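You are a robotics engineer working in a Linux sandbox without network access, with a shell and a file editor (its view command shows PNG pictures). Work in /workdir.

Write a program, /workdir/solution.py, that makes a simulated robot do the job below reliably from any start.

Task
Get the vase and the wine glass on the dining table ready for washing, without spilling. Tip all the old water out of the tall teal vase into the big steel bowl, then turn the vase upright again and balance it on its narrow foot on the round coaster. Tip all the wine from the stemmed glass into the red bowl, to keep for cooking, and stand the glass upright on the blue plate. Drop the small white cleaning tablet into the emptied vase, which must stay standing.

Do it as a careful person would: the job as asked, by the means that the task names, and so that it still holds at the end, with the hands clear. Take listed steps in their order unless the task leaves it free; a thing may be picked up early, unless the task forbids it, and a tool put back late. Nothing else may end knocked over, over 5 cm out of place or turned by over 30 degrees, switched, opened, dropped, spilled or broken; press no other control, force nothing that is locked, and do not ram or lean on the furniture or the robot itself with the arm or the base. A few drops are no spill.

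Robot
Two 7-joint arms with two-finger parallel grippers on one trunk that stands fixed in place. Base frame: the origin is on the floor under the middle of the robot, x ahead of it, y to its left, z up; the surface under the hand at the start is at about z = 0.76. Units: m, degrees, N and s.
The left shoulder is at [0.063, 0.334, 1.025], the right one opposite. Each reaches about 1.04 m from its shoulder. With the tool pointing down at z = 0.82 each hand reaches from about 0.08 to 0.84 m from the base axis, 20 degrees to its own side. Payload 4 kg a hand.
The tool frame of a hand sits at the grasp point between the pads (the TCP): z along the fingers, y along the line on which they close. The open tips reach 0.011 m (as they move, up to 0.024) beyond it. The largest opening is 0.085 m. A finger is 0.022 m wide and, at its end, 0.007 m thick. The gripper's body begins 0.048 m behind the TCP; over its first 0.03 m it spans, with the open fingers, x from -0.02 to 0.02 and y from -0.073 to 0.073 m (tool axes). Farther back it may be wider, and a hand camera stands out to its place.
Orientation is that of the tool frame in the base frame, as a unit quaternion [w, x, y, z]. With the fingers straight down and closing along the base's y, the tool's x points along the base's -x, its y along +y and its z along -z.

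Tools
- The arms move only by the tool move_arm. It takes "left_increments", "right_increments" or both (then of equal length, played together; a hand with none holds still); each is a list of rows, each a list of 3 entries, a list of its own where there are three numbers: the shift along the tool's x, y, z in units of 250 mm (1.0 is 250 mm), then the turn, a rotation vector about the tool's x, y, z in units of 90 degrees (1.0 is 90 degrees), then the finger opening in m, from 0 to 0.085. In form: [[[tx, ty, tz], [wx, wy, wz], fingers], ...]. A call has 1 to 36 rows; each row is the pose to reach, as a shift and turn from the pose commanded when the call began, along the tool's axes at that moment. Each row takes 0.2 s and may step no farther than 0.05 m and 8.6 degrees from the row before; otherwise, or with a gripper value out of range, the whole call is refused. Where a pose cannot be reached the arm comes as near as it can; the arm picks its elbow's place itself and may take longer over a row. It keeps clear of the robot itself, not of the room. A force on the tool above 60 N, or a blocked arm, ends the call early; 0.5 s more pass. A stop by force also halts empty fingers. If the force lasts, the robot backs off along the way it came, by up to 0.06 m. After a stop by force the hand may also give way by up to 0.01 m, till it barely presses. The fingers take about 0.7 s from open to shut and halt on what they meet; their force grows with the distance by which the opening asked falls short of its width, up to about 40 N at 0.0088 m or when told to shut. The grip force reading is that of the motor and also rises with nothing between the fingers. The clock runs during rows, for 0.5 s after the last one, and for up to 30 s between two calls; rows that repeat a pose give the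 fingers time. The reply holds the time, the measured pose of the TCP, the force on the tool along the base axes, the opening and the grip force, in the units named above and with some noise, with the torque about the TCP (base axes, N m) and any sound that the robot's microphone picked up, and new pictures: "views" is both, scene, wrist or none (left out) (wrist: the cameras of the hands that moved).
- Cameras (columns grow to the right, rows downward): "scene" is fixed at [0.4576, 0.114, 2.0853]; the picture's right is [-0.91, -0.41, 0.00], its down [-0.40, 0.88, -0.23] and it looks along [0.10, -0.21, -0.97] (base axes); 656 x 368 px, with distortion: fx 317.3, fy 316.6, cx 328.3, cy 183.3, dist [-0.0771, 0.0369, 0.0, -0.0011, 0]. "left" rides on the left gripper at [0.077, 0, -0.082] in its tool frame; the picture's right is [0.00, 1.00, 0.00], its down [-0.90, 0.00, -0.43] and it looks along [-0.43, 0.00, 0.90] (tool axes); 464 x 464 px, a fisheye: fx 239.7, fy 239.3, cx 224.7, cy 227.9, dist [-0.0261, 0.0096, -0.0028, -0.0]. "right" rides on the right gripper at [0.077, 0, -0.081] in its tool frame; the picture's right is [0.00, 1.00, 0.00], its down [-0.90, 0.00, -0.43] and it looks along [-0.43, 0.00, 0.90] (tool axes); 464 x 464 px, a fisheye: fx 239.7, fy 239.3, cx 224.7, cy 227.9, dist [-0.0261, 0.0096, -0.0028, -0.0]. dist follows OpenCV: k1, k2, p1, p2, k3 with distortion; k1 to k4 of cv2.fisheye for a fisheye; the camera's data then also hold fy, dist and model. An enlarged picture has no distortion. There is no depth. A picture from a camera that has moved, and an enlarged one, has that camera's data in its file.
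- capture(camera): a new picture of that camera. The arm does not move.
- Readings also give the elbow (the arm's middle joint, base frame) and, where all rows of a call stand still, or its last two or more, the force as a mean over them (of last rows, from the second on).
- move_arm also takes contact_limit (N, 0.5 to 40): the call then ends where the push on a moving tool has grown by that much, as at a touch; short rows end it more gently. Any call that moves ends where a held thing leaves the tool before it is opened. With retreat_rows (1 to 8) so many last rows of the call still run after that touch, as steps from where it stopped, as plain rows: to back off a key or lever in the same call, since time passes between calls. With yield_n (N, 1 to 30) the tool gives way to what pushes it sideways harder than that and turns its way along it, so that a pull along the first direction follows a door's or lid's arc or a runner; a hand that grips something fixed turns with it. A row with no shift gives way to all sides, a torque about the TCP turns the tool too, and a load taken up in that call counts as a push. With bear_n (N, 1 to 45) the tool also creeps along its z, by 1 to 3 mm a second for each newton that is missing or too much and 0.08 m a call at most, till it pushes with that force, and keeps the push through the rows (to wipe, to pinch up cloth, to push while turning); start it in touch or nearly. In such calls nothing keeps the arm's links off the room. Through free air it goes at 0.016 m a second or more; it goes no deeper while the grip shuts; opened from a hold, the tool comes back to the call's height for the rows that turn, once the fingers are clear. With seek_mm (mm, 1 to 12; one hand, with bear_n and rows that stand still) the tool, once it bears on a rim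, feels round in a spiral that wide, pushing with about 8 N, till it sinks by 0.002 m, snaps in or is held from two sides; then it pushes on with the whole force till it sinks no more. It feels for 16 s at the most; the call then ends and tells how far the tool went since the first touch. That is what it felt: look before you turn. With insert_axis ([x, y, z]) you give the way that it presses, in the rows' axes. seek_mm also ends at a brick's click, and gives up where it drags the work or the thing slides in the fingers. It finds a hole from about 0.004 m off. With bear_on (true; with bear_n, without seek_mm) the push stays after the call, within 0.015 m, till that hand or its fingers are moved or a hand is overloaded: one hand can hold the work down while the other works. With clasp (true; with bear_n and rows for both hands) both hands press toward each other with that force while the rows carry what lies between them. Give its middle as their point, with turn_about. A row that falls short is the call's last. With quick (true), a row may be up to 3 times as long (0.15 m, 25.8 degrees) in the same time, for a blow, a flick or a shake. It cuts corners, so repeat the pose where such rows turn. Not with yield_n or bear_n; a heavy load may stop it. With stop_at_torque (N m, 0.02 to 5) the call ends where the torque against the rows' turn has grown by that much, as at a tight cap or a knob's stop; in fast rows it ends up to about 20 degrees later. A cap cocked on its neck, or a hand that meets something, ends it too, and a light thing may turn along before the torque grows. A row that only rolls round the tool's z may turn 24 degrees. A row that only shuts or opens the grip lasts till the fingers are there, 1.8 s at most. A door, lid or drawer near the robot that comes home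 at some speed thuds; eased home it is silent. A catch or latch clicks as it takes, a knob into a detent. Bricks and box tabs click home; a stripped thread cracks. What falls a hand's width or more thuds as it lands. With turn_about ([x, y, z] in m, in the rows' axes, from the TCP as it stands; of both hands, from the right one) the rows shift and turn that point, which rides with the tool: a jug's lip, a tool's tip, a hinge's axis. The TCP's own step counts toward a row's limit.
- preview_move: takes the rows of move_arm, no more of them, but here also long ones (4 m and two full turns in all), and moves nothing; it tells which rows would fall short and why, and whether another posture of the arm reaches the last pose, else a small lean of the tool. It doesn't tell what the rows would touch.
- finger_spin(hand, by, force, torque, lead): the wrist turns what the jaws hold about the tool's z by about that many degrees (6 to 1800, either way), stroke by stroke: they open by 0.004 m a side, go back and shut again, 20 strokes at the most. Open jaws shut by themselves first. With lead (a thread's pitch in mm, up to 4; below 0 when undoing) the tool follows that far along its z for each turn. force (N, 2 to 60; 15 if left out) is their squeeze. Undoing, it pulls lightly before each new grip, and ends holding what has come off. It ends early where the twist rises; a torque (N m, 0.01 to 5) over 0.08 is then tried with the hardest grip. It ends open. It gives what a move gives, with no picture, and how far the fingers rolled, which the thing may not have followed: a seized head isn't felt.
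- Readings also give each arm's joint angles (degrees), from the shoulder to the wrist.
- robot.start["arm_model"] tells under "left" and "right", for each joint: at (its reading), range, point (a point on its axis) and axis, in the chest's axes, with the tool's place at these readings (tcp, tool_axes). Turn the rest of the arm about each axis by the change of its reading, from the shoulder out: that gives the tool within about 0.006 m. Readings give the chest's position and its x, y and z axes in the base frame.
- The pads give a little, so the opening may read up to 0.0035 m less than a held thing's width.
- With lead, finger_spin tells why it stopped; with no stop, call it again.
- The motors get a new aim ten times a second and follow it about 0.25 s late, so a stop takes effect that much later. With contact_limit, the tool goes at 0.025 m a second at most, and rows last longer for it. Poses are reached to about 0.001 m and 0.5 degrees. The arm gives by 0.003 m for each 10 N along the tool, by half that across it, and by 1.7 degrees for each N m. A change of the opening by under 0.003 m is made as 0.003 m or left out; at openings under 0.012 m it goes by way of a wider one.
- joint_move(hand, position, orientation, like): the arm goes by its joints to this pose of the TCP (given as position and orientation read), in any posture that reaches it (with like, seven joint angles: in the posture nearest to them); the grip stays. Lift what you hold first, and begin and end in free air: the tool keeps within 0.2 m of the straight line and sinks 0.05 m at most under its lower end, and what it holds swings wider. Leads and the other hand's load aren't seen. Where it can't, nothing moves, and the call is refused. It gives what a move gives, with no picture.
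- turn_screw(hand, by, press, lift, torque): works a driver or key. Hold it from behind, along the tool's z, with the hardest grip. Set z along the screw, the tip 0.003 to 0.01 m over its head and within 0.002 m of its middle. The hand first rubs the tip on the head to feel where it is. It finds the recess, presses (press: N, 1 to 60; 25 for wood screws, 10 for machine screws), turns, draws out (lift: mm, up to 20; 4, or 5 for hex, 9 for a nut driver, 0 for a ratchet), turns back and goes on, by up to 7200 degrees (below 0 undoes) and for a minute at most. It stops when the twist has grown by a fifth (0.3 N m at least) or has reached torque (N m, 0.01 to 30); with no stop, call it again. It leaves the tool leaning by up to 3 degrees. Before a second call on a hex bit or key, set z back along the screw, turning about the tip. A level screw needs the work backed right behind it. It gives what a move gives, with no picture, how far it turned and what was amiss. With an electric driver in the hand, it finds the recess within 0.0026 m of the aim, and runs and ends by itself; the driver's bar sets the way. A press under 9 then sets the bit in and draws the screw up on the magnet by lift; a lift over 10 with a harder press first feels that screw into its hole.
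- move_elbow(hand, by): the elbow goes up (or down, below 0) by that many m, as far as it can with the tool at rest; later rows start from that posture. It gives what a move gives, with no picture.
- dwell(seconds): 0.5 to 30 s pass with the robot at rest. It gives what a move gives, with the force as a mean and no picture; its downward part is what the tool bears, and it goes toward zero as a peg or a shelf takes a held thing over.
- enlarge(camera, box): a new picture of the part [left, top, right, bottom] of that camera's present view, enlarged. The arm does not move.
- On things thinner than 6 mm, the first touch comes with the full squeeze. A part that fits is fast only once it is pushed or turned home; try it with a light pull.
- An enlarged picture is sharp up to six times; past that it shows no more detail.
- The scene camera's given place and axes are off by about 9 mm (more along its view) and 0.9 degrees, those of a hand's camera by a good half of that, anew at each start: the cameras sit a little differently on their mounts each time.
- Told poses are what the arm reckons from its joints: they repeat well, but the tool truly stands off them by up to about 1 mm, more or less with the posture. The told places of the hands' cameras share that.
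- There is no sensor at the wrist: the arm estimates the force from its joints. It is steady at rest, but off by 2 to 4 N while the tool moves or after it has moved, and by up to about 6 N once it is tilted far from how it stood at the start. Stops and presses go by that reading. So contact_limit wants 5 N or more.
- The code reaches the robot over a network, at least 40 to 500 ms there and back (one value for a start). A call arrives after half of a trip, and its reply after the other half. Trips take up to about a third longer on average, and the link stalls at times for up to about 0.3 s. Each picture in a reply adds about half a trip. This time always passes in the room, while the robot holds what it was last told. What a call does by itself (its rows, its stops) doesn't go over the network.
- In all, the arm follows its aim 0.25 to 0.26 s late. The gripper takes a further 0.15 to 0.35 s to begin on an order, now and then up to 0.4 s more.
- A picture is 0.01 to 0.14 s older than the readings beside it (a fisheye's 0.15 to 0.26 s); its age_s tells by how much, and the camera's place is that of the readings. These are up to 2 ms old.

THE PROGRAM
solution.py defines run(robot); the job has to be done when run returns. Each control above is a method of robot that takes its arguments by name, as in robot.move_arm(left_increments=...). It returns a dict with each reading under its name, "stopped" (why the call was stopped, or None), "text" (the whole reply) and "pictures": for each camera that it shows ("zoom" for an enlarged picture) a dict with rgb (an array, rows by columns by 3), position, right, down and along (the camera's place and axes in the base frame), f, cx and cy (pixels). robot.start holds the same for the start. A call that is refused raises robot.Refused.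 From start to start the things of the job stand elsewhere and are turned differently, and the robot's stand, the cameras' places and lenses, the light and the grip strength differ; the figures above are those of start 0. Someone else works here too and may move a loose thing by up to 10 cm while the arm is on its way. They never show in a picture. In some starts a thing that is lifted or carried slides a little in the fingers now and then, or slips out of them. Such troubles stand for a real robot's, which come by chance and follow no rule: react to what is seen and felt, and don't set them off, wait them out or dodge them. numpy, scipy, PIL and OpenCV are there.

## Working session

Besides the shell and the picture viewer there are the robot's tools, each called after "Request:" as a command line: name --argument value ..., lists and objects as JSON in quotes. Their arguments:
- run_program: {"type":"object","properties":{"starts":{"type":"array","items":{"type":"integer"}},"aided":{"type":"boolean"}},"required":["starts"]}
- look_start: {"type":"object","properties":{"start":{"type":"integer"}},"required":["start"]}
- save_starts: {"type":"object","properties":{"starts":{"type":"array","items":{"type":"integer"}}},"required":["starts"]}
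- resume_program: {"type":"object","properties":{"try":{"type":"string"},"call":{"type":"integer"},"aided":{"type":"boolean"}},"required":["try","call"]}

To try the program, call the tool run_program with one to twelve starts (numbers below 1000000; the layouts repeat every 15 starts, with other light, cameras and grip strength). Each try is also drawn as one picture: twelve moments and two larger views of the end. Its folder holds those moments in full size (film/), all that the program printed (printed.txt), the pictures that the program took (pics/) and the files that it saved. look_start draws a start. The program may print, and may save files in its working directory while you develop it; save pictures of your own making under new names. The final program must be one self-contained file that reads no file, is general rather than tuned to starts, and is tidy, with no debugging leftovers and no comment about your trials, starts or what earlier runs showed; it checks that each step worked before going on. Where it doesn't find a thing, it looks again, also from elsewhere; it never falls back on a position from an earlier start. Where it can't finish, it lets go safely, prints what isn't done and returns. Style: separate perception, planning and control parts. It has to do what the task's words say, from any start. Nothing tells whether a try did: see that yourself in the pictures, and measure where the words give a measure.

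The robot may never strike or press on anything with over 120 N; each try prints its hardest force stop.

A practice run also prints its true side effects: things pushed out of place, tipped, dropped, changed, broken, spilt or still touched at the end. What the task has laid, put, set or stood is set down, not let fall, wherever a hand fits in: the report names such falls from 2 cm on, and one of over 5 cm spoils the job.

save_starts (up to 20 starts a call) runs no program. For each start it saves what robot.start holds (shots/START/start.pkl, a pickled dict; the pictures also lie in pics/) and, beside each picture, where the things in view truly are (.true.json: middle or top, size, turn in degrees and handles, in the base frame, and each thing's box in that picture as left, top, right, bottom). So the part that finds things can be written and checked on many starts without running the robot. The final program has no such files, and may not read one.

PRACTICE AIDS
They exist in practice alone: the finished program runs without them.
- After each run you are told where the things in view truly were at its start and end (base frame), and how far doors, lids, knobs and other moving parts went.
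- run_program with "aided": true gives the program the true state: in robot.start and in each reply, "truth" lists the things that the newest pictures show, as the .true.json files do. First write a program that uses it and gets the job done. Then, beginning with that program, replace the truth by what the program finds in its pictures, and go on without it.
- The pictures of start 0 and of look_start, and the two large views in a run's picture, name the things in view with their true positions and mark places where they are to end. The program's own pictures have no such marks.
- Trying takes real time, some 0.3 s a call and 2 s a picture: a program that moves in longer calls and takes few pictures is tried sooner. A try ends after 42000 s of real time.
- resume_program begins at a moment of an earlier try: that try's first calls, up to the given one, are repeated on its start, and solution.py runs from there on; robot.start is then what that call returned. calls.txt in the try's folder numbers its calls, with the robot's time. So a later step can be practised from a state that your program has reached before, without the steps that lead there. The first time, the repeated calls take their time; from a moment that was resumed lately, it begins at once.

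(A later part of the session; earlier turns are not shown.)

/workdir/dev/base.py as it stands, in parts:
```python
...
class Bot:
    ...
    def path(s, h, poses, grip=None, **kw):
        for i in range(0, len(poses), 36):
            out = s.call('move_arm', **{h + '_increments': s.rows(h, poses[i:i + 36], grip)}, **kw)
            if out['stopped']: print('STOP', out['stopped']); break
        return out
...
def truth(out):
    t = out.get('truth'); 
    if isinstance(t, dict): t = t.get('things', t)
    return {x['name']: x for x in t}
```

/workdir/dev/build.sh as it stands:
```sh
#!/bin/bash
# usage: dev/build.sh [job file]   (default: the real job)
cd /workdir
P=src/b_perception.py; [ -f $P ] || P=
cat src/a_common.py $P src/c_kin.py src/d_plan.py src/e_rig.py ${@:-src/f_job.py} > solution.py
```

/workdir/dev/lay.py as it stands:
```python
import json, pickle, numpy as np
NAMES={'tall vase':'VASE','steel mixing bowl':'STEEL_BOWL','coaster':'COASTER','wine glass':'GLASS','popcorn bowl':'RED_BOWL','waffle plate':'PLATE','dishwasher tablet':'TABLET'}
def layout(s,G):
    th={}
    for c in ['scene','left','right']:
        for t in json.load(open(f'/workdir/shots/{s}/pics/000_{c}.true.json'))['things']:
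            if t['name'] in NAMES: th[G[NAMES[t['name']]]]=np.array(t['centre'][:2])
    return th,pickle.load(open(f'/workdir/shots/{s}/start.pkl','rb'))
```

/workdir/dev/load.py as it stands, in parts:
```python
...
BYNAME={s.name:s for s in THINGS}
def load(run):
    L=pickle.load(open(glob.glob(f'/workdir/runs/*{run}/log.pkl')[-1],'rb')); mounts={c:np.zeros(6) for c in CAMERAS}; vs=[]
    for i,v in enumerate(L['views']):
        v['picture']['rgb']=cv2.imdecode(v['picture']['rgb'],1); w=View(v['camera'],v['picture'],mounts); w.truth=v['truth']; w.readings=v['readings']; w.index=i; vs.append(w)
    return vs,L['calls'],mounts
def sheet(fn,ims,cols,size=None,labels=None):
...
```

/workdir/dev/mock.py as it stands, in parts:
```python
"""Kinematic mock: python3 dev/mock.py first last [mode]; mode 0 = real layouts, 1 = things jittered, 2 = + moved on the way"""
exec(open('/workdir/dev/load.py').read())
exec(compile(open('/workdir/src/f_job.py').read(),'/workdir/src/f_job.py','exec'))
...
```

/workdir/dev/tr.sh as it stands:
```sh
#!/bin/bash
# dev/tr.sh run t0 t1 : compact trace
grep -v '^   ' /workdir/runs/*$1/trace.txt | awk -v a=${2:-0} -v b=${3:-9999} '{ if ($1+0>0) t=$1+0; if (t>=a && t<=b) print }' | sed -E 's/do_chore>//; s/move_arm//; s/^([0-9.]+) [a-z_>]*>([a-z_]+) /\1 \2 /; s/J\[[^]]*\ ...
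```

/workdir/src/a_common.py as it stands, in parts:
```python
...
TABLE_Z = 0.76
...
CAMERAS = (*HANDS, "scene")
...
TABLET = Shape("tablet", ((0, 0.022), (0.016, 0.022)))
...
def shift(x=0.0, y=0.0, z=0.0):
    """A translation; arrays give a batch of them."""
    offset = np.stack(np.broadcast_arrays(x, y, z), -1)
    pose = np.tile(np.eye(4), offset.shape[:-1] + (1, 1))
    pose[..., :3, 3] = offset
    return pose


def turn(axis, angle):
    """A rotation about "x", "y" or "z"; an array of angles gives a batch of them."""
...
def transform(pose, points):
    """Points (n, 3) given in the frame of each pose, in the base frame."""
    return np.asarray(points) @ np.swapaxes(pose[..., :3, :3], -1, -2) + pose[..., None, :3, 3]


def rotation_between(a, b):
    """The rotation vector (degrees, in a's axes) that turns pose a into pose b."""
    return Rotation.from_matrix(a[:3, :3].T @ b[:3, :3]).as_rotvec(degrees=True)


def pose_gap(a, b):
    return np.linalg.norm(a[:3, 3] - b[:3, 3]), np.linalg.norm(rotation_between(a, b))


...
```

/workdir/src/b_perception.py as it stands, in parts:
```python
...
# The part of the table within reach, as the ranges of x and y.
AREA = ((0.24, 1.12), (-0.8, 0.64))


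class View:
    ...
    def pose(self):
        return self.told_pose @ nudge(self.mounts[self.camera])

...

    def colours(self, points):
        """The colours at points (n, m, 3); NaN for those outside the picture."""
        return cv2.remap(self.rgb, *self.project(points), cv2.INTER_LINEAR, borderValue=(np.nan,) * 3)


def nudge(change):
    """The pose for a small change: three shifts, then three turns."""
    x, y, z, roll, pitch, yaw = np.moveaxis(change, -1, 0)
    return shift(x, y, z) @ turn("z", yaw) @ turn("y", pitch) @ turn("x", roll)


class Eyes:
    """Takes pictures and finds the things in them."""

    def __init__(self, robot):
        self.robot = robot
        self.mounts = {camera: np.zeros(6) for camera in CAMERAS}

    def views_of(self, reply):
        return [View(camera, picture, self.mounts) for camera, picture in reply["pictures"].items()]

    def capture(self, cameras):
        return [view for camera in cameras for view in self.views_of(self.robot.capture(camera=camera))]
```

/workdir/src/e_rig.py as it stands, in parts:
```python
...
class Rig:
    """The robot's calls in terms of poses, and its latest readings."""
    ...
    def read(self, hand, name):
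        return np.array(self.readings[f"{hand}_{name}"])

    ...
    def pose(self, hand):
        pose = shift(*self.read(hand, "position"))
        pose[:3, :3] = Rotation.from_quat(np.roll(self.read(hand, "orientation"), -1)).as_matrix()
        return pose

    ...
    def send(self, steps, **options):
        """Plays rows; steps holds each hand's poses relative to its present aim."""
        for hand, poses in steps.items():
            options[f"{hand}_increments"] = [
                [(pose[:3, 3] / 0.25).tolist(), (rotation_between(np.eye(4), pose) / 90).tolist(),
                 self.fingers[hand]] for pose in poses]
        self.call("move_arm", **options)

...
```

```bash
cd /workdir && echo START6; dev/tr.sh 015_start6 33 45; echo START0;  dev/tr.sh 015_start0 257 300 | head -14; echo START5;  dev/tr.sh 015_start5 30 180 | grep twist | sed -E 's/ (left|right) .* op/ op/' | awk 'NR%4==1';  dev/tr.sh 015_start5 263 420 | grep -B3 -A1 'left the tool'; ls runs/015_start5/film
```

```text
START6
35.1 close_in right [0.379 0.24 1.034] op 0.0851 0.0 F[ 1.1 -4.5 3 ]
36.6 close_in right [0.379 0.24 1.035] op 0.0851 0.0 F[ 1.3 -4.5 2.5]
38.1 pick_up right [0.378 0.239 1.034] op 0.0764 29.3 F[ 0.2 -4.6 2.9]
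39.9 pick_up right [0.377 0.241 1.061] op 0.0771 0.1 F[-0.4 -1.4 2.6] twist -0.17 | tilt 0 in hand [-156 -0 -2.]
44.4 carry right [0.453 0.007 1.068] op 0.0771 28.5 F[-0.8 -3.5 -9 ] twist 0.30 | tilt 3 in hand [-154 -0 8.]
START0
257.7 pick_tablet left [0.444 0.321 0.787] op 0.0252 19.3 F[ 1 0.6 -0.1]
 !! stopped in row 4 (left hand): the force on the tool passed its limit at 60 N (the readings are from after the stop)
259.0 pick_tablet left [0.443 0.322 0.798] op 0.0257 0.1 F[1 0.5 0.6]
263.2 travel left [0.442 0.322 1.18 ] op 0.0196 0.0 F[ 2 1.3 -1.8]
268.4 travel joint_move left [ 0.416 -0.102 1.18 ] op 0.0196 0.1 F[ 1 1 -1.1]
269.9 travel left [ 0.418 -0.101 1.16 ] op 0.0196 0.0 F[0.7 1 0.3]
274.2 close_in left [ 0.416 -0.102 1.089] op 0.0196 0.1 F[0.8 0 0.6]
275.9 close_in left [ 0.416 -0.102 1.089] op 0.0196 0.0 F[0.9 0.1 0.5]
278.2 recover left [ 0.417 -0.101 1.089] op 0.0852 0.1 F[ 1.5 -0.1 -0.1]
279.5 recover right [ 0.42 -0.49 1.29] op 0.0852 0.1 F[ 0.2 -1.6 0.5]
281.4 travel left [ 0.416 -0.102 1.179] op 0.0852 0.1 F[ 1 0.2 -0.9]
286.5 travel joint_move left [0.42 0.41 1.29] op 0.0852 0.0 F[ 1.4 -0.3 -0.8]
290.0 pick_tablet left [0.42 0.41 1.29] op 0.0524 0.1 F[ 1.4 -0.3 -0.8]
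299.4 travel joint_move left [0.442 0.321 1.18 ] op 0.0524 0.0 F[0.1 0.6 1.1]
START5
42.7 pick_up op 0.0795 38.0 F[ 1.4 -3.2 0.1] twist 0.15 | tilt 1 in hand [-150 3 -2.]
94.3 pick_up op 0.0789 38.1 F[ 0.4 -1.2 -11.9] twist 0.13 | tilt 0 in hand [-128 1 -1.]
110.5 empty op 0.0 29.2 F[ 1 -0.5 0 ] twist 0.43 | tilt 0 in hand [-130 -0 -5.]
116.2 travel joint_move op 0.0 29.0 F[ 1.4 -1.5 -0.6] twist 0.59 | tilt 0 in hand [-130 -0 -5.]
126.9 travel op 0.0 29.3 F[ 0.2 -1.6 -3 ] twist 0.47 | tilt 0 in hand [-130 -0 -5.]
133.6 lay_fingers_on op 0.0 28.9 F[ 2.4 -3.3 -3 ] twist 0.70 | tilt 0 in hand [-130 -0 -5.]
148.8 tip_out op 0.0783 37.5 F[ 3.2 -0.3 -3 ] twist 0.55 | tilt 120 in hand [-130 -1 -5.]
166.4 travel op 0.0 29.1 F[ 0.4 -3.3 -5.7] twist 0.48 | tilt 1 in hand [-131 -2 -3.]
00_0s.png
01_38s.png
02_76s.png
03_95s.png
04_131s.png
05_178s.png
06_222s.png
07_288s.png
08_402s.png
09_448s.png
10_492s.png
11_527s.png
```

```bash
cd /workdir && awk '$2>195 && $2<226' runs/015_start5/calls.txt | tr '\n' ';'; echo; awk '$2>28 && $2<46' runs/015_start5/calls.txt | tr '\n' ';'; echo;  awk '$2>28 && $2<46' runs/015_start6/calls.txt | tr '\n' ';'; dev/tr.sh 015_start5 38 47; dev/tr.sh 015_start5 200 218
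cat > dev/e8.py <<'E'

def run(robot):
    np.set_printoptions(precision=3,suppress=True,linewidth=200)
    rig=Rig(robot); h='right'; rig.fingers[h]=.069
    def sh(tag):
        t=[t for t in rig.readings['truth'] if t['name']=='wine glass'][0]; T=rig.pose(h)
        print(tag,rig.readings['time'],T[:3,3],'tilt',t['tilt'],t['centre'],t['foot_top_z'],'op',rig.read(h,'opening'),rig.read(h,'grasp_force'),'F',rig.read(h,'force'))
    sh(0)
    for i in range(12):
        try: rig.send({h:[np.linalg.inv(rig.pose(h))@shift(z=.007)@rig.pose(h)]})
        except Failed as e: print(e)
        sh(i)
E
dev/build.sh dev/e8.py
```

```text
92 195.1 s capture;93 199.5 s move_arm;94 201.3 s joint_move;95 203.6 s move_arm;96 203.7 s capture;97 204.0 s capture;98 209.8 s move_arm;99 209.9 s capture;100 212.4 s move_arm;101 212.5 s capture;102 215.6 s move_arm;103 215.8 s capture;104 217.3 s move_arm;105 219.7 s move_arm;106 221.5 s move_arm;107 221.7 s capture;108 221.9 s capture;109 222.1 s capture;110 224.3 s move_arm;111 225.6 s move_arm;
14 31.6 s move_arm;15 31.8 s capture;16 34.3 s move_arm;17 34.4 s capture;18 37.5 s move_arm;19 37.6 s capture;20 39.1 s move_arm;21 40.8 s move_arm;22 42.7 s move_arm;23 42.8 s capture;24 43.0 s capture;25 43.2 s capture;26 45.4 s move_arm;
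14 29.6 s move_arm;15 29.8 s capture;16 32.1 s move_arm;17 32.2 s capture;18 35.1 s move_arm;19 35.2 s capture;20 36.6 s move_arm;21 38.1 s move_arm;22 39.9 s move_arm;23 40.0 s capture;24 40.0 s capture;25 40.1 s capture;26 44.4 s move_arm;27 45.7 s move_arm;28 45.8 s capture;29 45.9 s capture;39.1 close_in right [0.659 0.128 1.034] op 0.0853 0.0 F[ 1.4 -1.6 0.2]
40.8 pick_up right [0.659 0.129 1.034] op 0.0789 37.8 F[ 1.5 0.9 -0.8]
42.7 pick_up right [0.66 0.128 1.055] op 0.0795 38.0 F[ 1.4 -3.2 0.1] twist 0.15 | tilt 1 in hand [-150 3 -2.]
 !! stopped in row 6 (right hand): the held thing left the tool
45.4 carry right [0.659 0.128 1.133] op 0.0563 0.1 F[-1 0.6 -2.1] twist 0.17 | tilt 0 in hand [-228 3 -0.]
46.6 recover left [0.42 0.41 1.29] op 0.0853 0.0 F[ 0.7 0.1 -0.3] twist 0.17 | tilt 0 in hand [-228 3 0.]
201.3 travel joint_move right [ 0.39 -0.394 1.171] op 0.0853 0.1 F[1 0.6 0.4]
203.6 travel right [ 0.381 -0.389 1.02 ] op 0.0853 0.0 F[-1.4 0.7 1.3]
209.8 close_in right [ 0.38 -0.388 0.902] op 0.0853 0.0 F[1.3 1.1 1.6]
212.4 close_in right [ 0.389 -0.356 0.892] op 0.0853 0.2 F[-0.4 -0.2 -1.1]
215.6 close_in right [ 0.402 -0.309 0.882] op 0.0853 0.0 F[-1.1 0.1 -0.8]
217.3 close_in right [ 0.402 -0.309 0.881] op 0.0853 0.0 F[-1.5 1.9 0.3]
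```

Request:
resume_program --try "015_start5" --call 105 --aided true

```text
start 5: the program ran to its end; ended at 231 s after 12 calls; force stops 0; side effects: wine glass is still touched; picture: runs/016_start5/film.png
truly, at the start (base frame, m): tall vase middle [0.657, 0.128, 0.905], turned -87.0 degrees; steel mixing bowl middle [0.733, -0.167, 0.822], turned 88.0 degrees; coaster middle [0.497, -0.188, 0.763], turned -9.0 degrees; wine glass middle [0.402, -0.309, 0.855], turned 78.0 degrees; popcorn bowl middle [0.691, -0.55, 0.806], turned -26.0 degrees; waffle plate middle [0.41, -0.486, 0.773], turned -171.0 degrees; dishwasher tablet middle [0.526, 0.098, 0.768], turned 61.0 degrees
truly, at the end (base frame, m): tall vase middle [0.491, -0.189, 0.912], turned -19.0 degrees; steel mixing bowl middle [0.733, -0.167, 0.822], turned 88.0 degrees; coaster middle [0.497, -0.189, 0.763], turned -9.0 degrees; wine glass middle [0.394, -0.313, 0.856], turned 70.0 degrees; popcorn bowl middle [0.691, -0.55, 0.806], turned -26.0 degrees; waffle plate middle [0.41, -0.486, 0.773], turned -171.0 degrees; dishwasher tablet middle [0.526, 0.098, 0.768], turned 61.0 degrees
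0 220.4 [ 0.403 -0.309  0.881] tilt 0 [0.403, -0.308, 0.855] [0.76, 0.95] op 0.0745 21.8 F [-1.  -0.9 -0.4]
0 221.3 [ 0.402 -0.309  0.887] tilt 0 [0.402, -0.308, 0.861] [0.766, 0.957] op 0.0745 22.2 F [ 0.6 -0.3 -3.5]
1 222.1 [ 0.402 -0.309  0.895] tilt 0 [0.402, -0.308, 0.869] [0.774, 0.964] op 0.0745 21.9 F [ 1.2 -1.  -2. ]
2 223.0 [ 0.403 -0.309  0.901] tilt 0 [0.403, -0.308, 0.876] [0.781, 0.971] op 0.0745 22.4 F [ 1.3 -2.2 -4.5]
3 223.8 [ 0.403 -0.309  0.909] tilt 0 [0.403, -0.308, 0.883] [0.788, 0.978] op 0.0745 22.2 F [-0.9  2.  -3.1]
4 224.7 [ 0.402 -0.31   0.916] tilt 0 [0.402, -0.309, 0.89] [0.795, 0.985] op 0.0745 22.0 F [-0.6  2.  -3.5]
5 225.5 [ 0.402 -0.309  0.922] tilt 0 [0.402, -0.308, 0.897] [0.801, 0.992] op 0.0745 22.4 F [-0.2  0.2 -3.7]
6 226.3 [ 0.402 -0.309  0.93 ] tilt 3 [0.395, -0.313, 0.857] [0.76, 0.953] op 0.0748 0.4 F [-0.8 -0.3 -2.1]
stopped in row 1 (right hand): the held thing left the tool; the commanded pose is now the measured one
7 226.9 [ 0.402 -0.309  0.931] tilt 4 [0.397, -0.313, 0.857] [0.759, 0.954] op 0.0679 0.1 F [-0.3  0.4 -3.1]
8 227.9 [ 0.402 -0.309  0.938] tilt 3 [0.396, -0.313, 0.857] [0.759, 0.954] op 0.0679 0.3 F [-0.6 -0.9 -4.2]
9 228.8 [ 0.402 -0.309  0.945] tilt 3 [0.395, -0.313, 0.856] [0.759, 0.953] op 0.0679 0.1 F [-0.4  0.6 -2.5]
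10 229.6 [ 0.402 -0.309  0.952] tilt 2 [0.395, -0.313, 0.856] [0.76, 0.953] op 0.0679 0.2 F [-0.1  0.4 -3.6]
11 230.4 [ 0.402 -0.309  0.959] tilt 2 [0.394, -0.313, 0.856] [0.76, 0.952] op 0.0679 0.5 F [ 0.2  1.8 -2.1]
```

```bash
cd /workdir
python3 - <<'E'
p='/workdir/src/b_perception.py'; s=open(p).read()
s=s.replace('''class Eyes:''','''def table_points(columns, rows):
    """The places on the table of pixels of a picture of its grain."""
    x, y = AREA[0][0] + GRAIN_PIXEL * columns, AREA[1][0] + GRAIN_PIXEL * rows
    return np.stack(np.broadcast_arrays(x, y, TABLE_Z), -1)


def grain(view):
    """The table's wood grain as if seen from straight above, and where the view shows it."""
    columns, rows = (np.arange((high - low) / GRAIN_PIXEL) for low, high in AREA)
    red, green, blue = cv2.split(np.nan_to_num(view.colours(table_points(columns, rows[:, None]))))
    wood = (red > 110) & (green > 0.72 * red) & (green < 1.05 * red) & (blue < 0.97 * green)
    wood = cv2.erode(cv2.medianBlur(wood.astype(np.uint8), 9), np.ones((7, 7))).astype(np.float32)
    shade = np.log(blue + green + 20) * wood
    detail = shade - wood * cv2.GaussianBlur(shade, (0, 0), 5) / (cv2.GaussianBlur(wood, (0, 0), 5) + 1e-6)
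    return cv2.GaussianBlur(np.tanh(15 * detail), (0, 0), 1), cv2.blur(wood, (2 * PATCH, 2 * PATCH)) > 0.85


def match_grain(first, second, reach):
    """Pairs (n, 2, 3) of table places at which two pictures of the grain show the same patch."""
    pairs, border = [], PATCH + reach
    usable = (first[1] & second[1])[border:-border:PATCH, border:-border:PATCH]
    for row, column in border + PATCH * np.argwhere(usable):
        fit = cv2.matchTemplate(second[0][row - border:row + border, column - border:column + border],
                                first[0][row - PATCH:row + PATCH, column - PATCH:column + PATCH],
                                cv2.TM_CCOEFF_NORMED)
        i, j = np.unravel_index(fit.argmax(), fit.shape)
        if fit[i, j] > 0.55 and 0 < min(i, j) and max(i, j) < 2 * reach:
            down, right = ((c - a) / (4 * b - 2 * a - 2 * c + 1e-9)
                           for a, b, c in (fit[i - 1:i + 2, j], fit[i, j - 1:j + 2]))
            pairs.append([(column, row), (column + j + right - reach, row + i + down - reach)])
    return table_points(*np.moveaxis(np.reshape(pairs, (-1, 2, 2)), -1, 0))


class Eyes:''').replace("AREA = ((0.24, 1.12), (-0.8, 0.64))\n",'''AREA = ((0.22, 1.12), (-0.8, 0.64))
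GRAIN_PIXEL = 0.002
PATCH = 22
# How far each camera may sit from where it is said to: three shifts, then three turns.
MOUNT_SPREAD = np.repeat([(0.004, 0.4), (0.004, 0.4), (0.012, 0.7)], 3, axis=1)
''')
s+='''
    def calibrate(self, views):
        """Finds the cameras' true mounts: with them, all views agree on where the grain lies."""
        for reach in (20, 4):
            grains, sightings = [grain(view) for view in views], []
            for (a, first), (b, second) in itertools.combinations(zip(views, grains), 2):
                pairs = match_grain(first, second, reach)
                sightings.append([(view, transform(np.linalg.inv(view.pose), pairs[:, side]))
                                  for side, view in enumerate((a, b))])

            def misfits(shares):
                self.mounts.update(zip(CAMERAS, nudge(shares.reshape(3, 6) * MOUNT_SPREAD)))
                gaps = np.concatenate([a.on_table(first) - b.on_table(second)
                                       for (a, first), (b, second) in sightings]).ravel() / 0.002
                return np.append(gaps / (1 + (3 * gaps / reach) ** 2) ** 0.35, shares)

            misfits(optimize.least_squares(misfits, np.zeros(18), ftol=1e-5).x)
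'''
s=s.replace("self.told_pose @ nudge(self.mounts[self.camera])","self.told_pose @ self.mounts[self.camera]").replace("camera: np.zeros(6) for","camera: np.eye(4) for")
s=s.replace('''    def colours(self''','''    def on_table(self, rays):
        """Where rays, given in the camera's frame, meet the table."""
        eye, rays = self.pose[:3, 3], rays @ self.pose[:3, :3].T
        return eye[:2] + rays[:, :2] * (TABLE_Z - eye[2]) / rays[:, 2:]

    def colours(self''')
open(p,'w').write(s)
p='/workdir/dev/load.py'; s=open(p).read()
s=s.replace("mounts={c:np.zeros(6) for c in CAMERAS}","eyes=Eyes(None); mounts=eyes.mounts").replace("    return vs,L['calls'],mounts","""    fn=f'/workdir/dev/cache/{run}.pkl'
    if cal and os.path.exists(fn): mounts.update(pickle.load(open(fn,'rb')))
    elif cal:
        eyes.calibrate([vs[i] for i in [c for c in L['calls'] if c[0]=='calibrate'][0][2]]); pickle.dump(mounts,open(fn,'wb'))
    return vs,L['calls'],eyes""").replace("def load(run)","def load(run,cal=True)")
s+='''RUNS=[d.split('/')[-2] for d in sorted(glob.glob('/workdir/runs/*/log.pkl'))]
def true_pose(v,shape):
    t=v.truth[shape.name]; return shift(*t['centre'][:2],t['foot_top_z'][0])@turn('z',t['yaw'] if shape is TABLET else 0)
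'''
open(p,'w').write(s)
E
mkdir -p dev/cache; cat > dev/calcheck.py <<'E'
exec(open('/workdir/dev/load.py').read())
for run in (sys.argv[1:] or RUNS):
    vs,calls,eyes=load(run,False); t0=time.time(); V=[vs[i] for i in calls[0][2]]; eyes.calibrate(V); t=time.time()-t0
    G=[grain(v) for v in V]; st={}
    for (a,f),(b,s) in itertools.combinations(zip(V,G),2):
        p=match_grain(f,s,4); st.setdefault(''.join(sorted(a.camera[0]+b.camera[0])),[]).extend(np.linalg.norm(p[:,0]-p[:,1],axis=1)*1000)
    print(run,f'{t:.1f}s',*[f"{c[0]} {(m[:3,3]*1000).round(1)} {rotation_between(np.eye(4),m).round(2)}" for c,m in eyes.mounts.items()])
    print('     ',*[f'{k} {len(v)} {np.median(v) if len(v) else 0:.2f}' for k,v in sorted(st.items())])
E
python3 dev/calcheck.py
```

```text
Traceback (most recent call last):
  File "/workdir/dev/calcheck.py", line 3, in <module>
    vs,calls,eyes=load(run,False); t0=time.time(); V=[vs[i] for i in calls[0][2]]; eyes.calibrate(V); t=time.time()-t0
                  ~~~~^^^^^^^^^^^
  File "<string>", line 11, in load
TypeError: list indices must be integers or slices, not str
```

```bash
cd /workdir && ls runs/*/log.pkl | head -5; sed -i "s#glob.glob('/workdir/runs/\*/log.pkl'))\]#glob.glob('/workdir/runs/*/log.pkl')) if d.split('/')[-2]>'014']#" dev/load.py; python3 dev/calcheck.py
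```

```text
runs/003_start10/log.pkl
runs/014_start12/log.pkl
runs/014_start40/log.pkl
runs/015_start0/log.pkl
runs/015_start1/log.pkl
014_start12 5.1s l [ 0.1 -2.2  2.4] [0.   0.39 0.09] r [-0.8  4.7  1.8] [ 0.14 -0.09  0.75] s [  6.9   0.4 -20.3] [-0.63  0.15  0.74]
      ll 716 1.60 lr 1636 1.73 ls 1364 1.24 rr 608 1.07 rs 1146 1.31 ss 336 0.09
014_start40 2.5s l [2.8 4.5 7.6] [-0.73 -0.07  0.21] r [ 1.4  2.3 -2.3] [0.02 0.07 0.43] s [  8.4   3.1 -12.5] [-0.72  0.43 -0.27]
      ll 129 0.87 lr 404 1.17 ls 413 0.76 rr 465 1.49 rs 1058 1.19 ss 340 0.23
015_start0 4.2s l [-2.9  3.8  6.9] [ 0.29  0.06 -0.21] r [ 0.7  5.4 -9.8] [0.23 0.27 0.84] s [-1.1  8.9 -2.8] [-0.38 -0.34 -0.58]
      ll 625 0.79 lr 1346 1.37 ls 1365 0.73 rr 516 1.22 rs 1124 1.44 ss 333 0.16
015_start1 4.1s l [ 3.8  7.4 -7.2] [-0.03 -0.44  0.06] r [ 6.2  7.2 -6.3] [ 0.46  0.23 -0.01] s [ 3.8 -4.9 -7.8] [0.58 0.65 0.5 ]
      ll 471 1.60 lr 1220 1.37 ls 908 1.18 rr 475 0.97 rs 1096 0.90 ss 370 0.21
015_start13 2.5s l [ 4.7  5.4 -0.3] [-0.15 -0.02 -0.3 ] r [ 3.1  4.7 -7.4] [-0.01 -0.39 -0.27] s [3.7 4.6 2.4] [ 0.24  0.27 -0.08]
      ll 447 1.02 lr 741 1.34 ls 485 1.22 rr 390 1.06 rs 565 1.01 ss 187 0.31
015_start2 3.6s l [0.2 1.3 5.8] [-0.44  0.32 -0.07] r [-3.6  4.2 -9.2] [ 0.02  0.08 -0.29] s [ 7.4  4.7 -0.4] [ 0.59 -0.62 -0.59]
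      ll 609 1.00 lr 1332 1.16 ls 928 0.98 rr 454 1.04 rs 745 1.10 ss 240 0.14
015_start3 3.6s l [3.1 4.2 2.8] [ 0.47 -0.09  0.04] r [0.5 3.1 5.5] [-0.19  0.13 -0.1 ] s [-0.2 11.8  9.2] [ 0.09 -0.68 -0.07]
      ll 554 0.84 lr 1591 1.16 ls 941 0.70 rr 541 1.14 rs 944 1.04 ss 237 0.09
015_start4 3.2s l [ 0.4  6.8 -1.2] [-0.48  0.01 -0.6 ] r [1.2 1.5 6.2] [ 0.6  -0.05  0.19] s [-2.1 -4.1 13.8] [-0.15  0.45 -0.98]
      ll 478 0.76 lr 903 0.99 ls 943 1.00 rr 422 0.83 rs 1047 0.94 ss 305 0.07
015_start5 3.6s l [-4.4  8.6 -0.6] [-0.09 -0.36 -0.08] r [ 4.8 -4.2  2.6] [-0.2   0.2  -0.12] s [-1.6  5.8 -3.8] [ 0.33  0.75 -0.09]
      ll 531 0.86 lr 1343 0.93 ls 1016 0.82 rr 544 0.76 rs 888 0.85 ss 260 0.12
015_start6 4.0s l [-0.8  6.  -3.2] [-0.14 -0.3  -0.01] r [-1.2 -2.1  4.1] [-0.34  0.44  0.39] s [-7.5  2.7 -5.7] [ 0.02 -0.4  -0.68]
      ll 549 1.12 lr 1399 1.34 ls 1176 1.00 rr 614 1.47 rs 1163 1.23 ss 298 0.27
```

```bash
cd /workdir && cat > /tmp/t4.py <<'E'
exec(open('/workdir/dev/load.py').read())
for run in RUNS[:10:2]:
    vs,calls,eyes=load(run); V=[vs[i] for i in calls[0][2]]; G=[grain(v) for v in V]; S=[]
    for (a,f),(b,s) in itertools.combinations(zip(V,G),2):
        p=match_grain(f,s,4); S.append([(v,transform(np.linalg.inv(v.pose),p[:,k])) for k,v in enumerate((a,b))])
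    for mode in ('','z','f','zf','zfk','zfkc','v'):
        def gaps(x):
            M=dict(zip(CAMERAS,nudge(x[:18].reshape(3,6)*MOUNT_SPREAD))); z=TABLE_Z+.005*x[18]*('z' in mode)
            def hit(v,r):
                c=CAMERAS.index(v.camera); T=v.told_pose@M[v.camera]
                if 'v' in mode: T=T@nudge(x[31+6*v.index:37+6*v.index]*np.repeat([.001,.2],3))
                rad=np.hypot(r[:,0],r[:,1]); th=np.arctan2(rad,r[:,2]); rho=th if c<2 else np.tan(th)
                uv=r[:,:2]/rad[:,None]*rho[:,None]
                uv=uv*(1+.01*x[19+c]*('f' in mode)+.01*x[22+c]*('k' in mode)*rho[:,None]**2)+.01*x[25+2*c:27+2*c]*('c' in mode)
                rho=np.hypot(*uv.T); th=rho if c<2 else np.arctan(rho)
                d=np.column_stack([uv/rho[:,None]*np.sin(th)[:,None],np.cos(th)])@T[:3,:3].T
                return T[:2,3]+d[:,:2]*(z-T[2,3])/d[:,2:]
            return np.concatenate([hit(*a)-hit(*b) for a,b in S])
        def res(x):
            g=gaps(x).ravel()/.002; return np.append(g/(1+(.75*g)**2)**.35,x)
        x=optimize.least_squares(res,np.zeros(31+48*('v' in mode)),ftol=1e-4).x
        print(run,f'{mode:5s}',f'{np.median(np.linalg.norm(gaps(x),axis=1))*1000:.2f}','z',round(5*x[18],1),'f',x[19:22].round(2),'k',x[22:25].round(2),'c',x[25:29].round(2),'tL',(x[:3]*4).round(1),'tR',(x[6:9]*4).round(1))
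E
python3 /tmp/t4.py
```

```text
014_start12       1.32 z 0.0 f [0. 0. 0.] k [0. 0. 0.] c [0. 0. 0. 0.] tL [ 0.1 -2.2  2.4] tR [-0.8  4.7  1.8]
014_start12 z     1.31 z -1.4 f [0. 0. 0.] k [0. 0. 0.] c [0. 0. 0. 0.] tL [ 0.1 -2.5  4. ] tR [-0.8  4.6  3.4]
014_start12 f     1.31 z -0.0 f [-0.08  0.19 -0.06] k [0. 0. 0.] c [0. 0. 0. 0.] tL [ 0.  -2.2  1.4] tR [-1.   4.5  3.8]
014_start12 zf    1.31 z -1.3 f [-0.1   0.18 -0.05] k [0. 0. 0.] c [0. 0. 0. 0.] tL [-0.1 -2.4  2.7] tR [-0.9  4.4  5.2]
014_start12 zfk   1.24 z -2.2 f [-1.01  0.27  0.16] k [ 0.68 -0.16  0.03] c [0. 0. 0. 0.] tL [-0.4 -3.1 -1.4] tR [-0.9  4.5  6.2]
014_start12 zfkc  1.19 z -2.5 f [-1.01  0.4   0.58] k [ 0.65 -0.19  0.  ] c [0.36 0.09 0.32 0.22] tL [-0.7 -3.3 -1.2] tR [-1.3  4.1  7.6]
014_start12 v     0.88 z 0.0 f [-0.  0. -0.] k [-0.  0. -0.] c [-0. -0. -0. -0.] tL [ 0.4 -2.4  4.6] tR [-1.   3.4  4.9]
015_start0       1.01 z 0.0 f [0. 0. 0.] k [0. 0. 0.] c [0. 0. 0. 0.] tL [-2.8  4.   7. ] tR [ 0.6  5.6 -9.8]
015_start0 z     1.00 z 1.8 f [0. 0. 0.] k [0. 0. 0.] c [0. 0. 0. 0.] tL [-2.7  4.3  5. ] tR [  0.6   5.8 -11.9]
015_start0 f     1.00 z -0.0 f [-0.1  -0.04 -0.  ] k [0. 0. 0.] c [0. 0. 0. 0.] tL [-3.   4.1  5.9] tR [  0.6   5.7 -10.3]
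015_start0 zf    1.00 z 1.4 f [-0.08 -0.03 -0.  ] k [0. 0. 0.] c [0. 0. 0. 0.] tL [-2.8  4.4  4.5] tR [  0.6   5.8 -11.8]
015_start0 zfk   0.98 z 0.3 f [-0.67 -0.19  0.08] k [0.43 0.06 0.05] c [0. 0. 0. 0.] tL [-3.   3.9  2.4] tR [  0.8   5.6 -11.8]
015_start0 zfkc  0.97 z -0.2 f [-0.71 -0.1   0.08] k [0.44 0.04 0.06] c [0.09 0.   0.39 0.13] tL [-3.2  3.7  2.5] tR [  0.4   5.3 -10.5]
015_start0 v     0.91 z -0.0 f [-0.  0. -0.] k [-0.  0.  0.] c [-0.  0. -0.  0.] tL [-2.3  3.7  9.8] tR [ 0.2  4.7 -8.1]
015_start13       1.06 z 0.0 f [0. 0. 0.] k [0. 0. 0.] c [0. 0. 0. 0.] tL [ 4.7  5.5 -0.3] tR [ 3.1  4.6 -7.4]
015_start13 z     1.06 z -2.0 f [0. 0. 0.] k [0. 0. 0.] c [0. 0. 0. 0.] tL [4.6 5.2 2. ] tR [ 3.2  4.4 -5.1]
015_start13 f     1.07 z 0.0 f [-0.05  0.14 -0.33] k [0. 0. 0.] c [0. 0. 0. 0.] tL [ 4.6  5.4 -1. ] tR [ 2.9  4.4 -5.9]
015_start13 zf    1.06 z -2.0 f [-0.08  0.13 -0.39] k [0. 0. 0.] c [0. 0. 0. 0.] tL [4.5 5.2 1.1] tR [ 3.   4.2 -3.7]
015_start13 zfk   1.06 z -3.3 f [-0.54 -0.05 -0.49] k [0.35 0.12 0.51] c [0. 0. 0. 0.] tL [ 4.1  4.5 -0.2] tR [ 3.2  3.8 -3.4]
015_start13 zfkc  1.04 z -3.3 f [-0.54 -0.06 -0.38] k [0.36 0.14 0.48] c [ 0.03  0.15 -0.1   0.11] tL [ 4.   4.3 -0.1] tR [ 3.3  3.6 -3.2]
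015_start13 v     1.03 z 0.0 f [0. 0. 0.] k [0. 0. 0.] c [ 0. -0. -0.  0.] tL [4.5 4.6 2.1] tR [ 2.8  3.6 -4.3]
015_start3       0.92 z 0.0 f [0. 0. 0.] k [0. 0. 0.] c [0. 0. 0. 0.] tL [3.1 4.2 2.8] tR [0.5 3.2 5.5]
015_start3 z     0.92 z -0.2 f [0. 0. 0.] k [0. 0. 0.] c [0. 0. 0. 0.] tL [3.1 4.1 3.1] tR [0.6 3.2 5.7]
015_start3 f     0.91 z -0.0 f [-0.06  0.04 -0.49] k [0. 0. 0.] c [0. 0. 0. 0.] tL [3.  4.3 2.2] tR [0.5 3.2 5.9]
015_start3 zf    0.92 z -0.4 f [-0.07  0.04 -0.5 ] k [0. 0. 0.] c [0. 0. 0. 0.] tL [3.  4.2 2.6] tR [0.5 3.1 6.4]
015_start3 zfk   0.90 z -1.4 f [-0.36 -0.08 -0.54] k [0.21 0.08 0.29] c [0. 0. 0. 0.] tL [2.8 3.8 1.9] tR [0.6 2.9 6.7]
015_start3 zfkc  0.90 z -2.1 f [-0.38 -0.01 -0.49] k [0.21 0.04 0.3 ] c [ 0.07  0.25  0.41 -0.07] tL [2.5 3.4 2.5] tR [0.3 3.  8. ]
015_start3 v     0.82 z -0.0 f [-0.  0. -0.] k [-0.  0.  0.] c [ 0.  0.  0. -0.] tL [3.1 3.9 4.2] tR [0.1 2.9 6.6]
015_start5       0.80 z 0.0 f [0. 0. 0.] k [0. 0. 0.] c [0. 0. 0. 0.] tL [-4.3  8.8 -0.6] tR [ 4.9 -4.5  2.6]
015_start5 z     0.79 z 1.3 f [0. 0. 0.] k [0. 0. 0.] c [0. 0. 0. 0.] tL [-4.2  9.  -2. ] tR [ 4.9 -4.3  1.1]
015_start5 f     0.79 z -0.0 f [-0.1  -0.01  0.12] k [0. 0. 0.] c [0. 0. 0. 0.] tL [-4.4  9.1 -1.5] tR [ 4.9 -4.4  2.5]
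015_start5 zf    0.78 z 1.1 f [-0.09  0.    0.17] k [0. 0. 0.] c [0. 0. 0. 0.] tL [-4.3  9.2 -2.7] tR [ 4.9 -4.3  1.3]
015_start5 zfk   0.77 z 0.3 f [-0.34 -0.24  0.12] k [0.16 0.18 0.01] c [0. 0. 0. 0.] tL [-4.6  8.9 -3.3] tR [ 5.  -4.6  0.9]
015_start5 zfkc  0.76 z 0.3 f [-0.33 -0.2   0.17] k [ 0.14  0.17 -0.05] c [ 0.11 -0.02  0.25  0.07] tL [-4.6  9.  -3.4] tR [ 4.9 -4.7  1.3]
015_start5 v     0.76 z -0.0 f [ 0. -0.  0.] k [ 0. -0. -0.] c [-0.  0. -0.  0.] tL [-4.3  8.6  0.3] tR [ 4.8 -4.5  3.8]
```

```bash
cd /workdir && cat >> dev/load.py <<'E'
def tool_pose(v):
    r=v.readings; T=shift(*r[v.camera+'_position']); T[:3,:3]=Rotation.from_quat(np.roll(r[v.camera+'_orientation'],-1)).as_matrix(); return T
E
cat > /tmp/t5.py <<'E'
exec(open('/workdir/dev/load.py').read())
ims=[];lab=[]
for run in RUNS[:10]:
    vs,calls,eyes=load(run)
    for v in vs[5:7]:
        v0=[w for w in vs[:3] if w.camera==v.camera][0]; M=np.linalg.inv(tool_pose(v0))@v0.told_pose
        T=v.told_pose@np.linalg.inv(M)
        print(run,v.camera,[np.round(pose_gap(w.told_pose@np.linalg.inv(M),tool_pose(w)),4).tolist() for w in vs[3:14] if w.camera==v.camera][:5])
        y,z=np.meshgrid(np.arange(-.06,.06,.00025),np.arange(.025,-.035,-.00025))
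        im=np.nan_to_num(v.colours(np.stack([y*0+.011,y,z],-1)@T[:3,:3].T+T[:3,3]))
        for yy in(-.0426,.0426): im[::3,int(round((yy+.06)/.00025))]=(0,255,0)
        im[int((.025-.011)/.00025),::3]=(0,255,0)
        ims.append(im); lab.append(run+v.camera)
sheet('/tmp/m.png',ims,4,None,lab)
E
python3 /tmp/t5.py | head -8
```

```text
014_start12 left [[0.0002, 0.1031], [0.0003, 0.1077], [0.0003, 0.1085], [0.0003, 0.1204]]
014_start12 right [[0.0007, 0.1513], [0.0007, 0.1534], [0.0002, 0.1649], [0.0005, 0.1225], [0.0003, 0.1983]]
014_start40 left [[0.0003, 0.0964], [0.0004, 0.2113], [0.0004, 0.2086], [0.0004, 0.1368]]
014_start40 right [[0.0004, 0.115], [0.0003, 0.2399], [0.0003, 0.2411], [0.0002, 0.2567], [0.0003, 0.2759]]
015_start0 left [[0.0007, 0.1014], [0.0005, 0.0374], [0.0005, 0.0422], [0.0005, 0.0321]]
015_start0 right [[0.001, 0.1659], [0.0006, 0.1887], [0.0006, 0.1605], [0.0004, 0.1156], [0.0004, 0.1451]]
015_start1 left [[0.0002, 0.0905], [0.0001, 0.0869], [0.0002, 0.1257], [0.0005, 0.2121], [0.0001, 0.2277]]
015_start1 right [[0.0004, 0.0948], [0.0003, 0.0886], [0.0005, 0.1302]]
```

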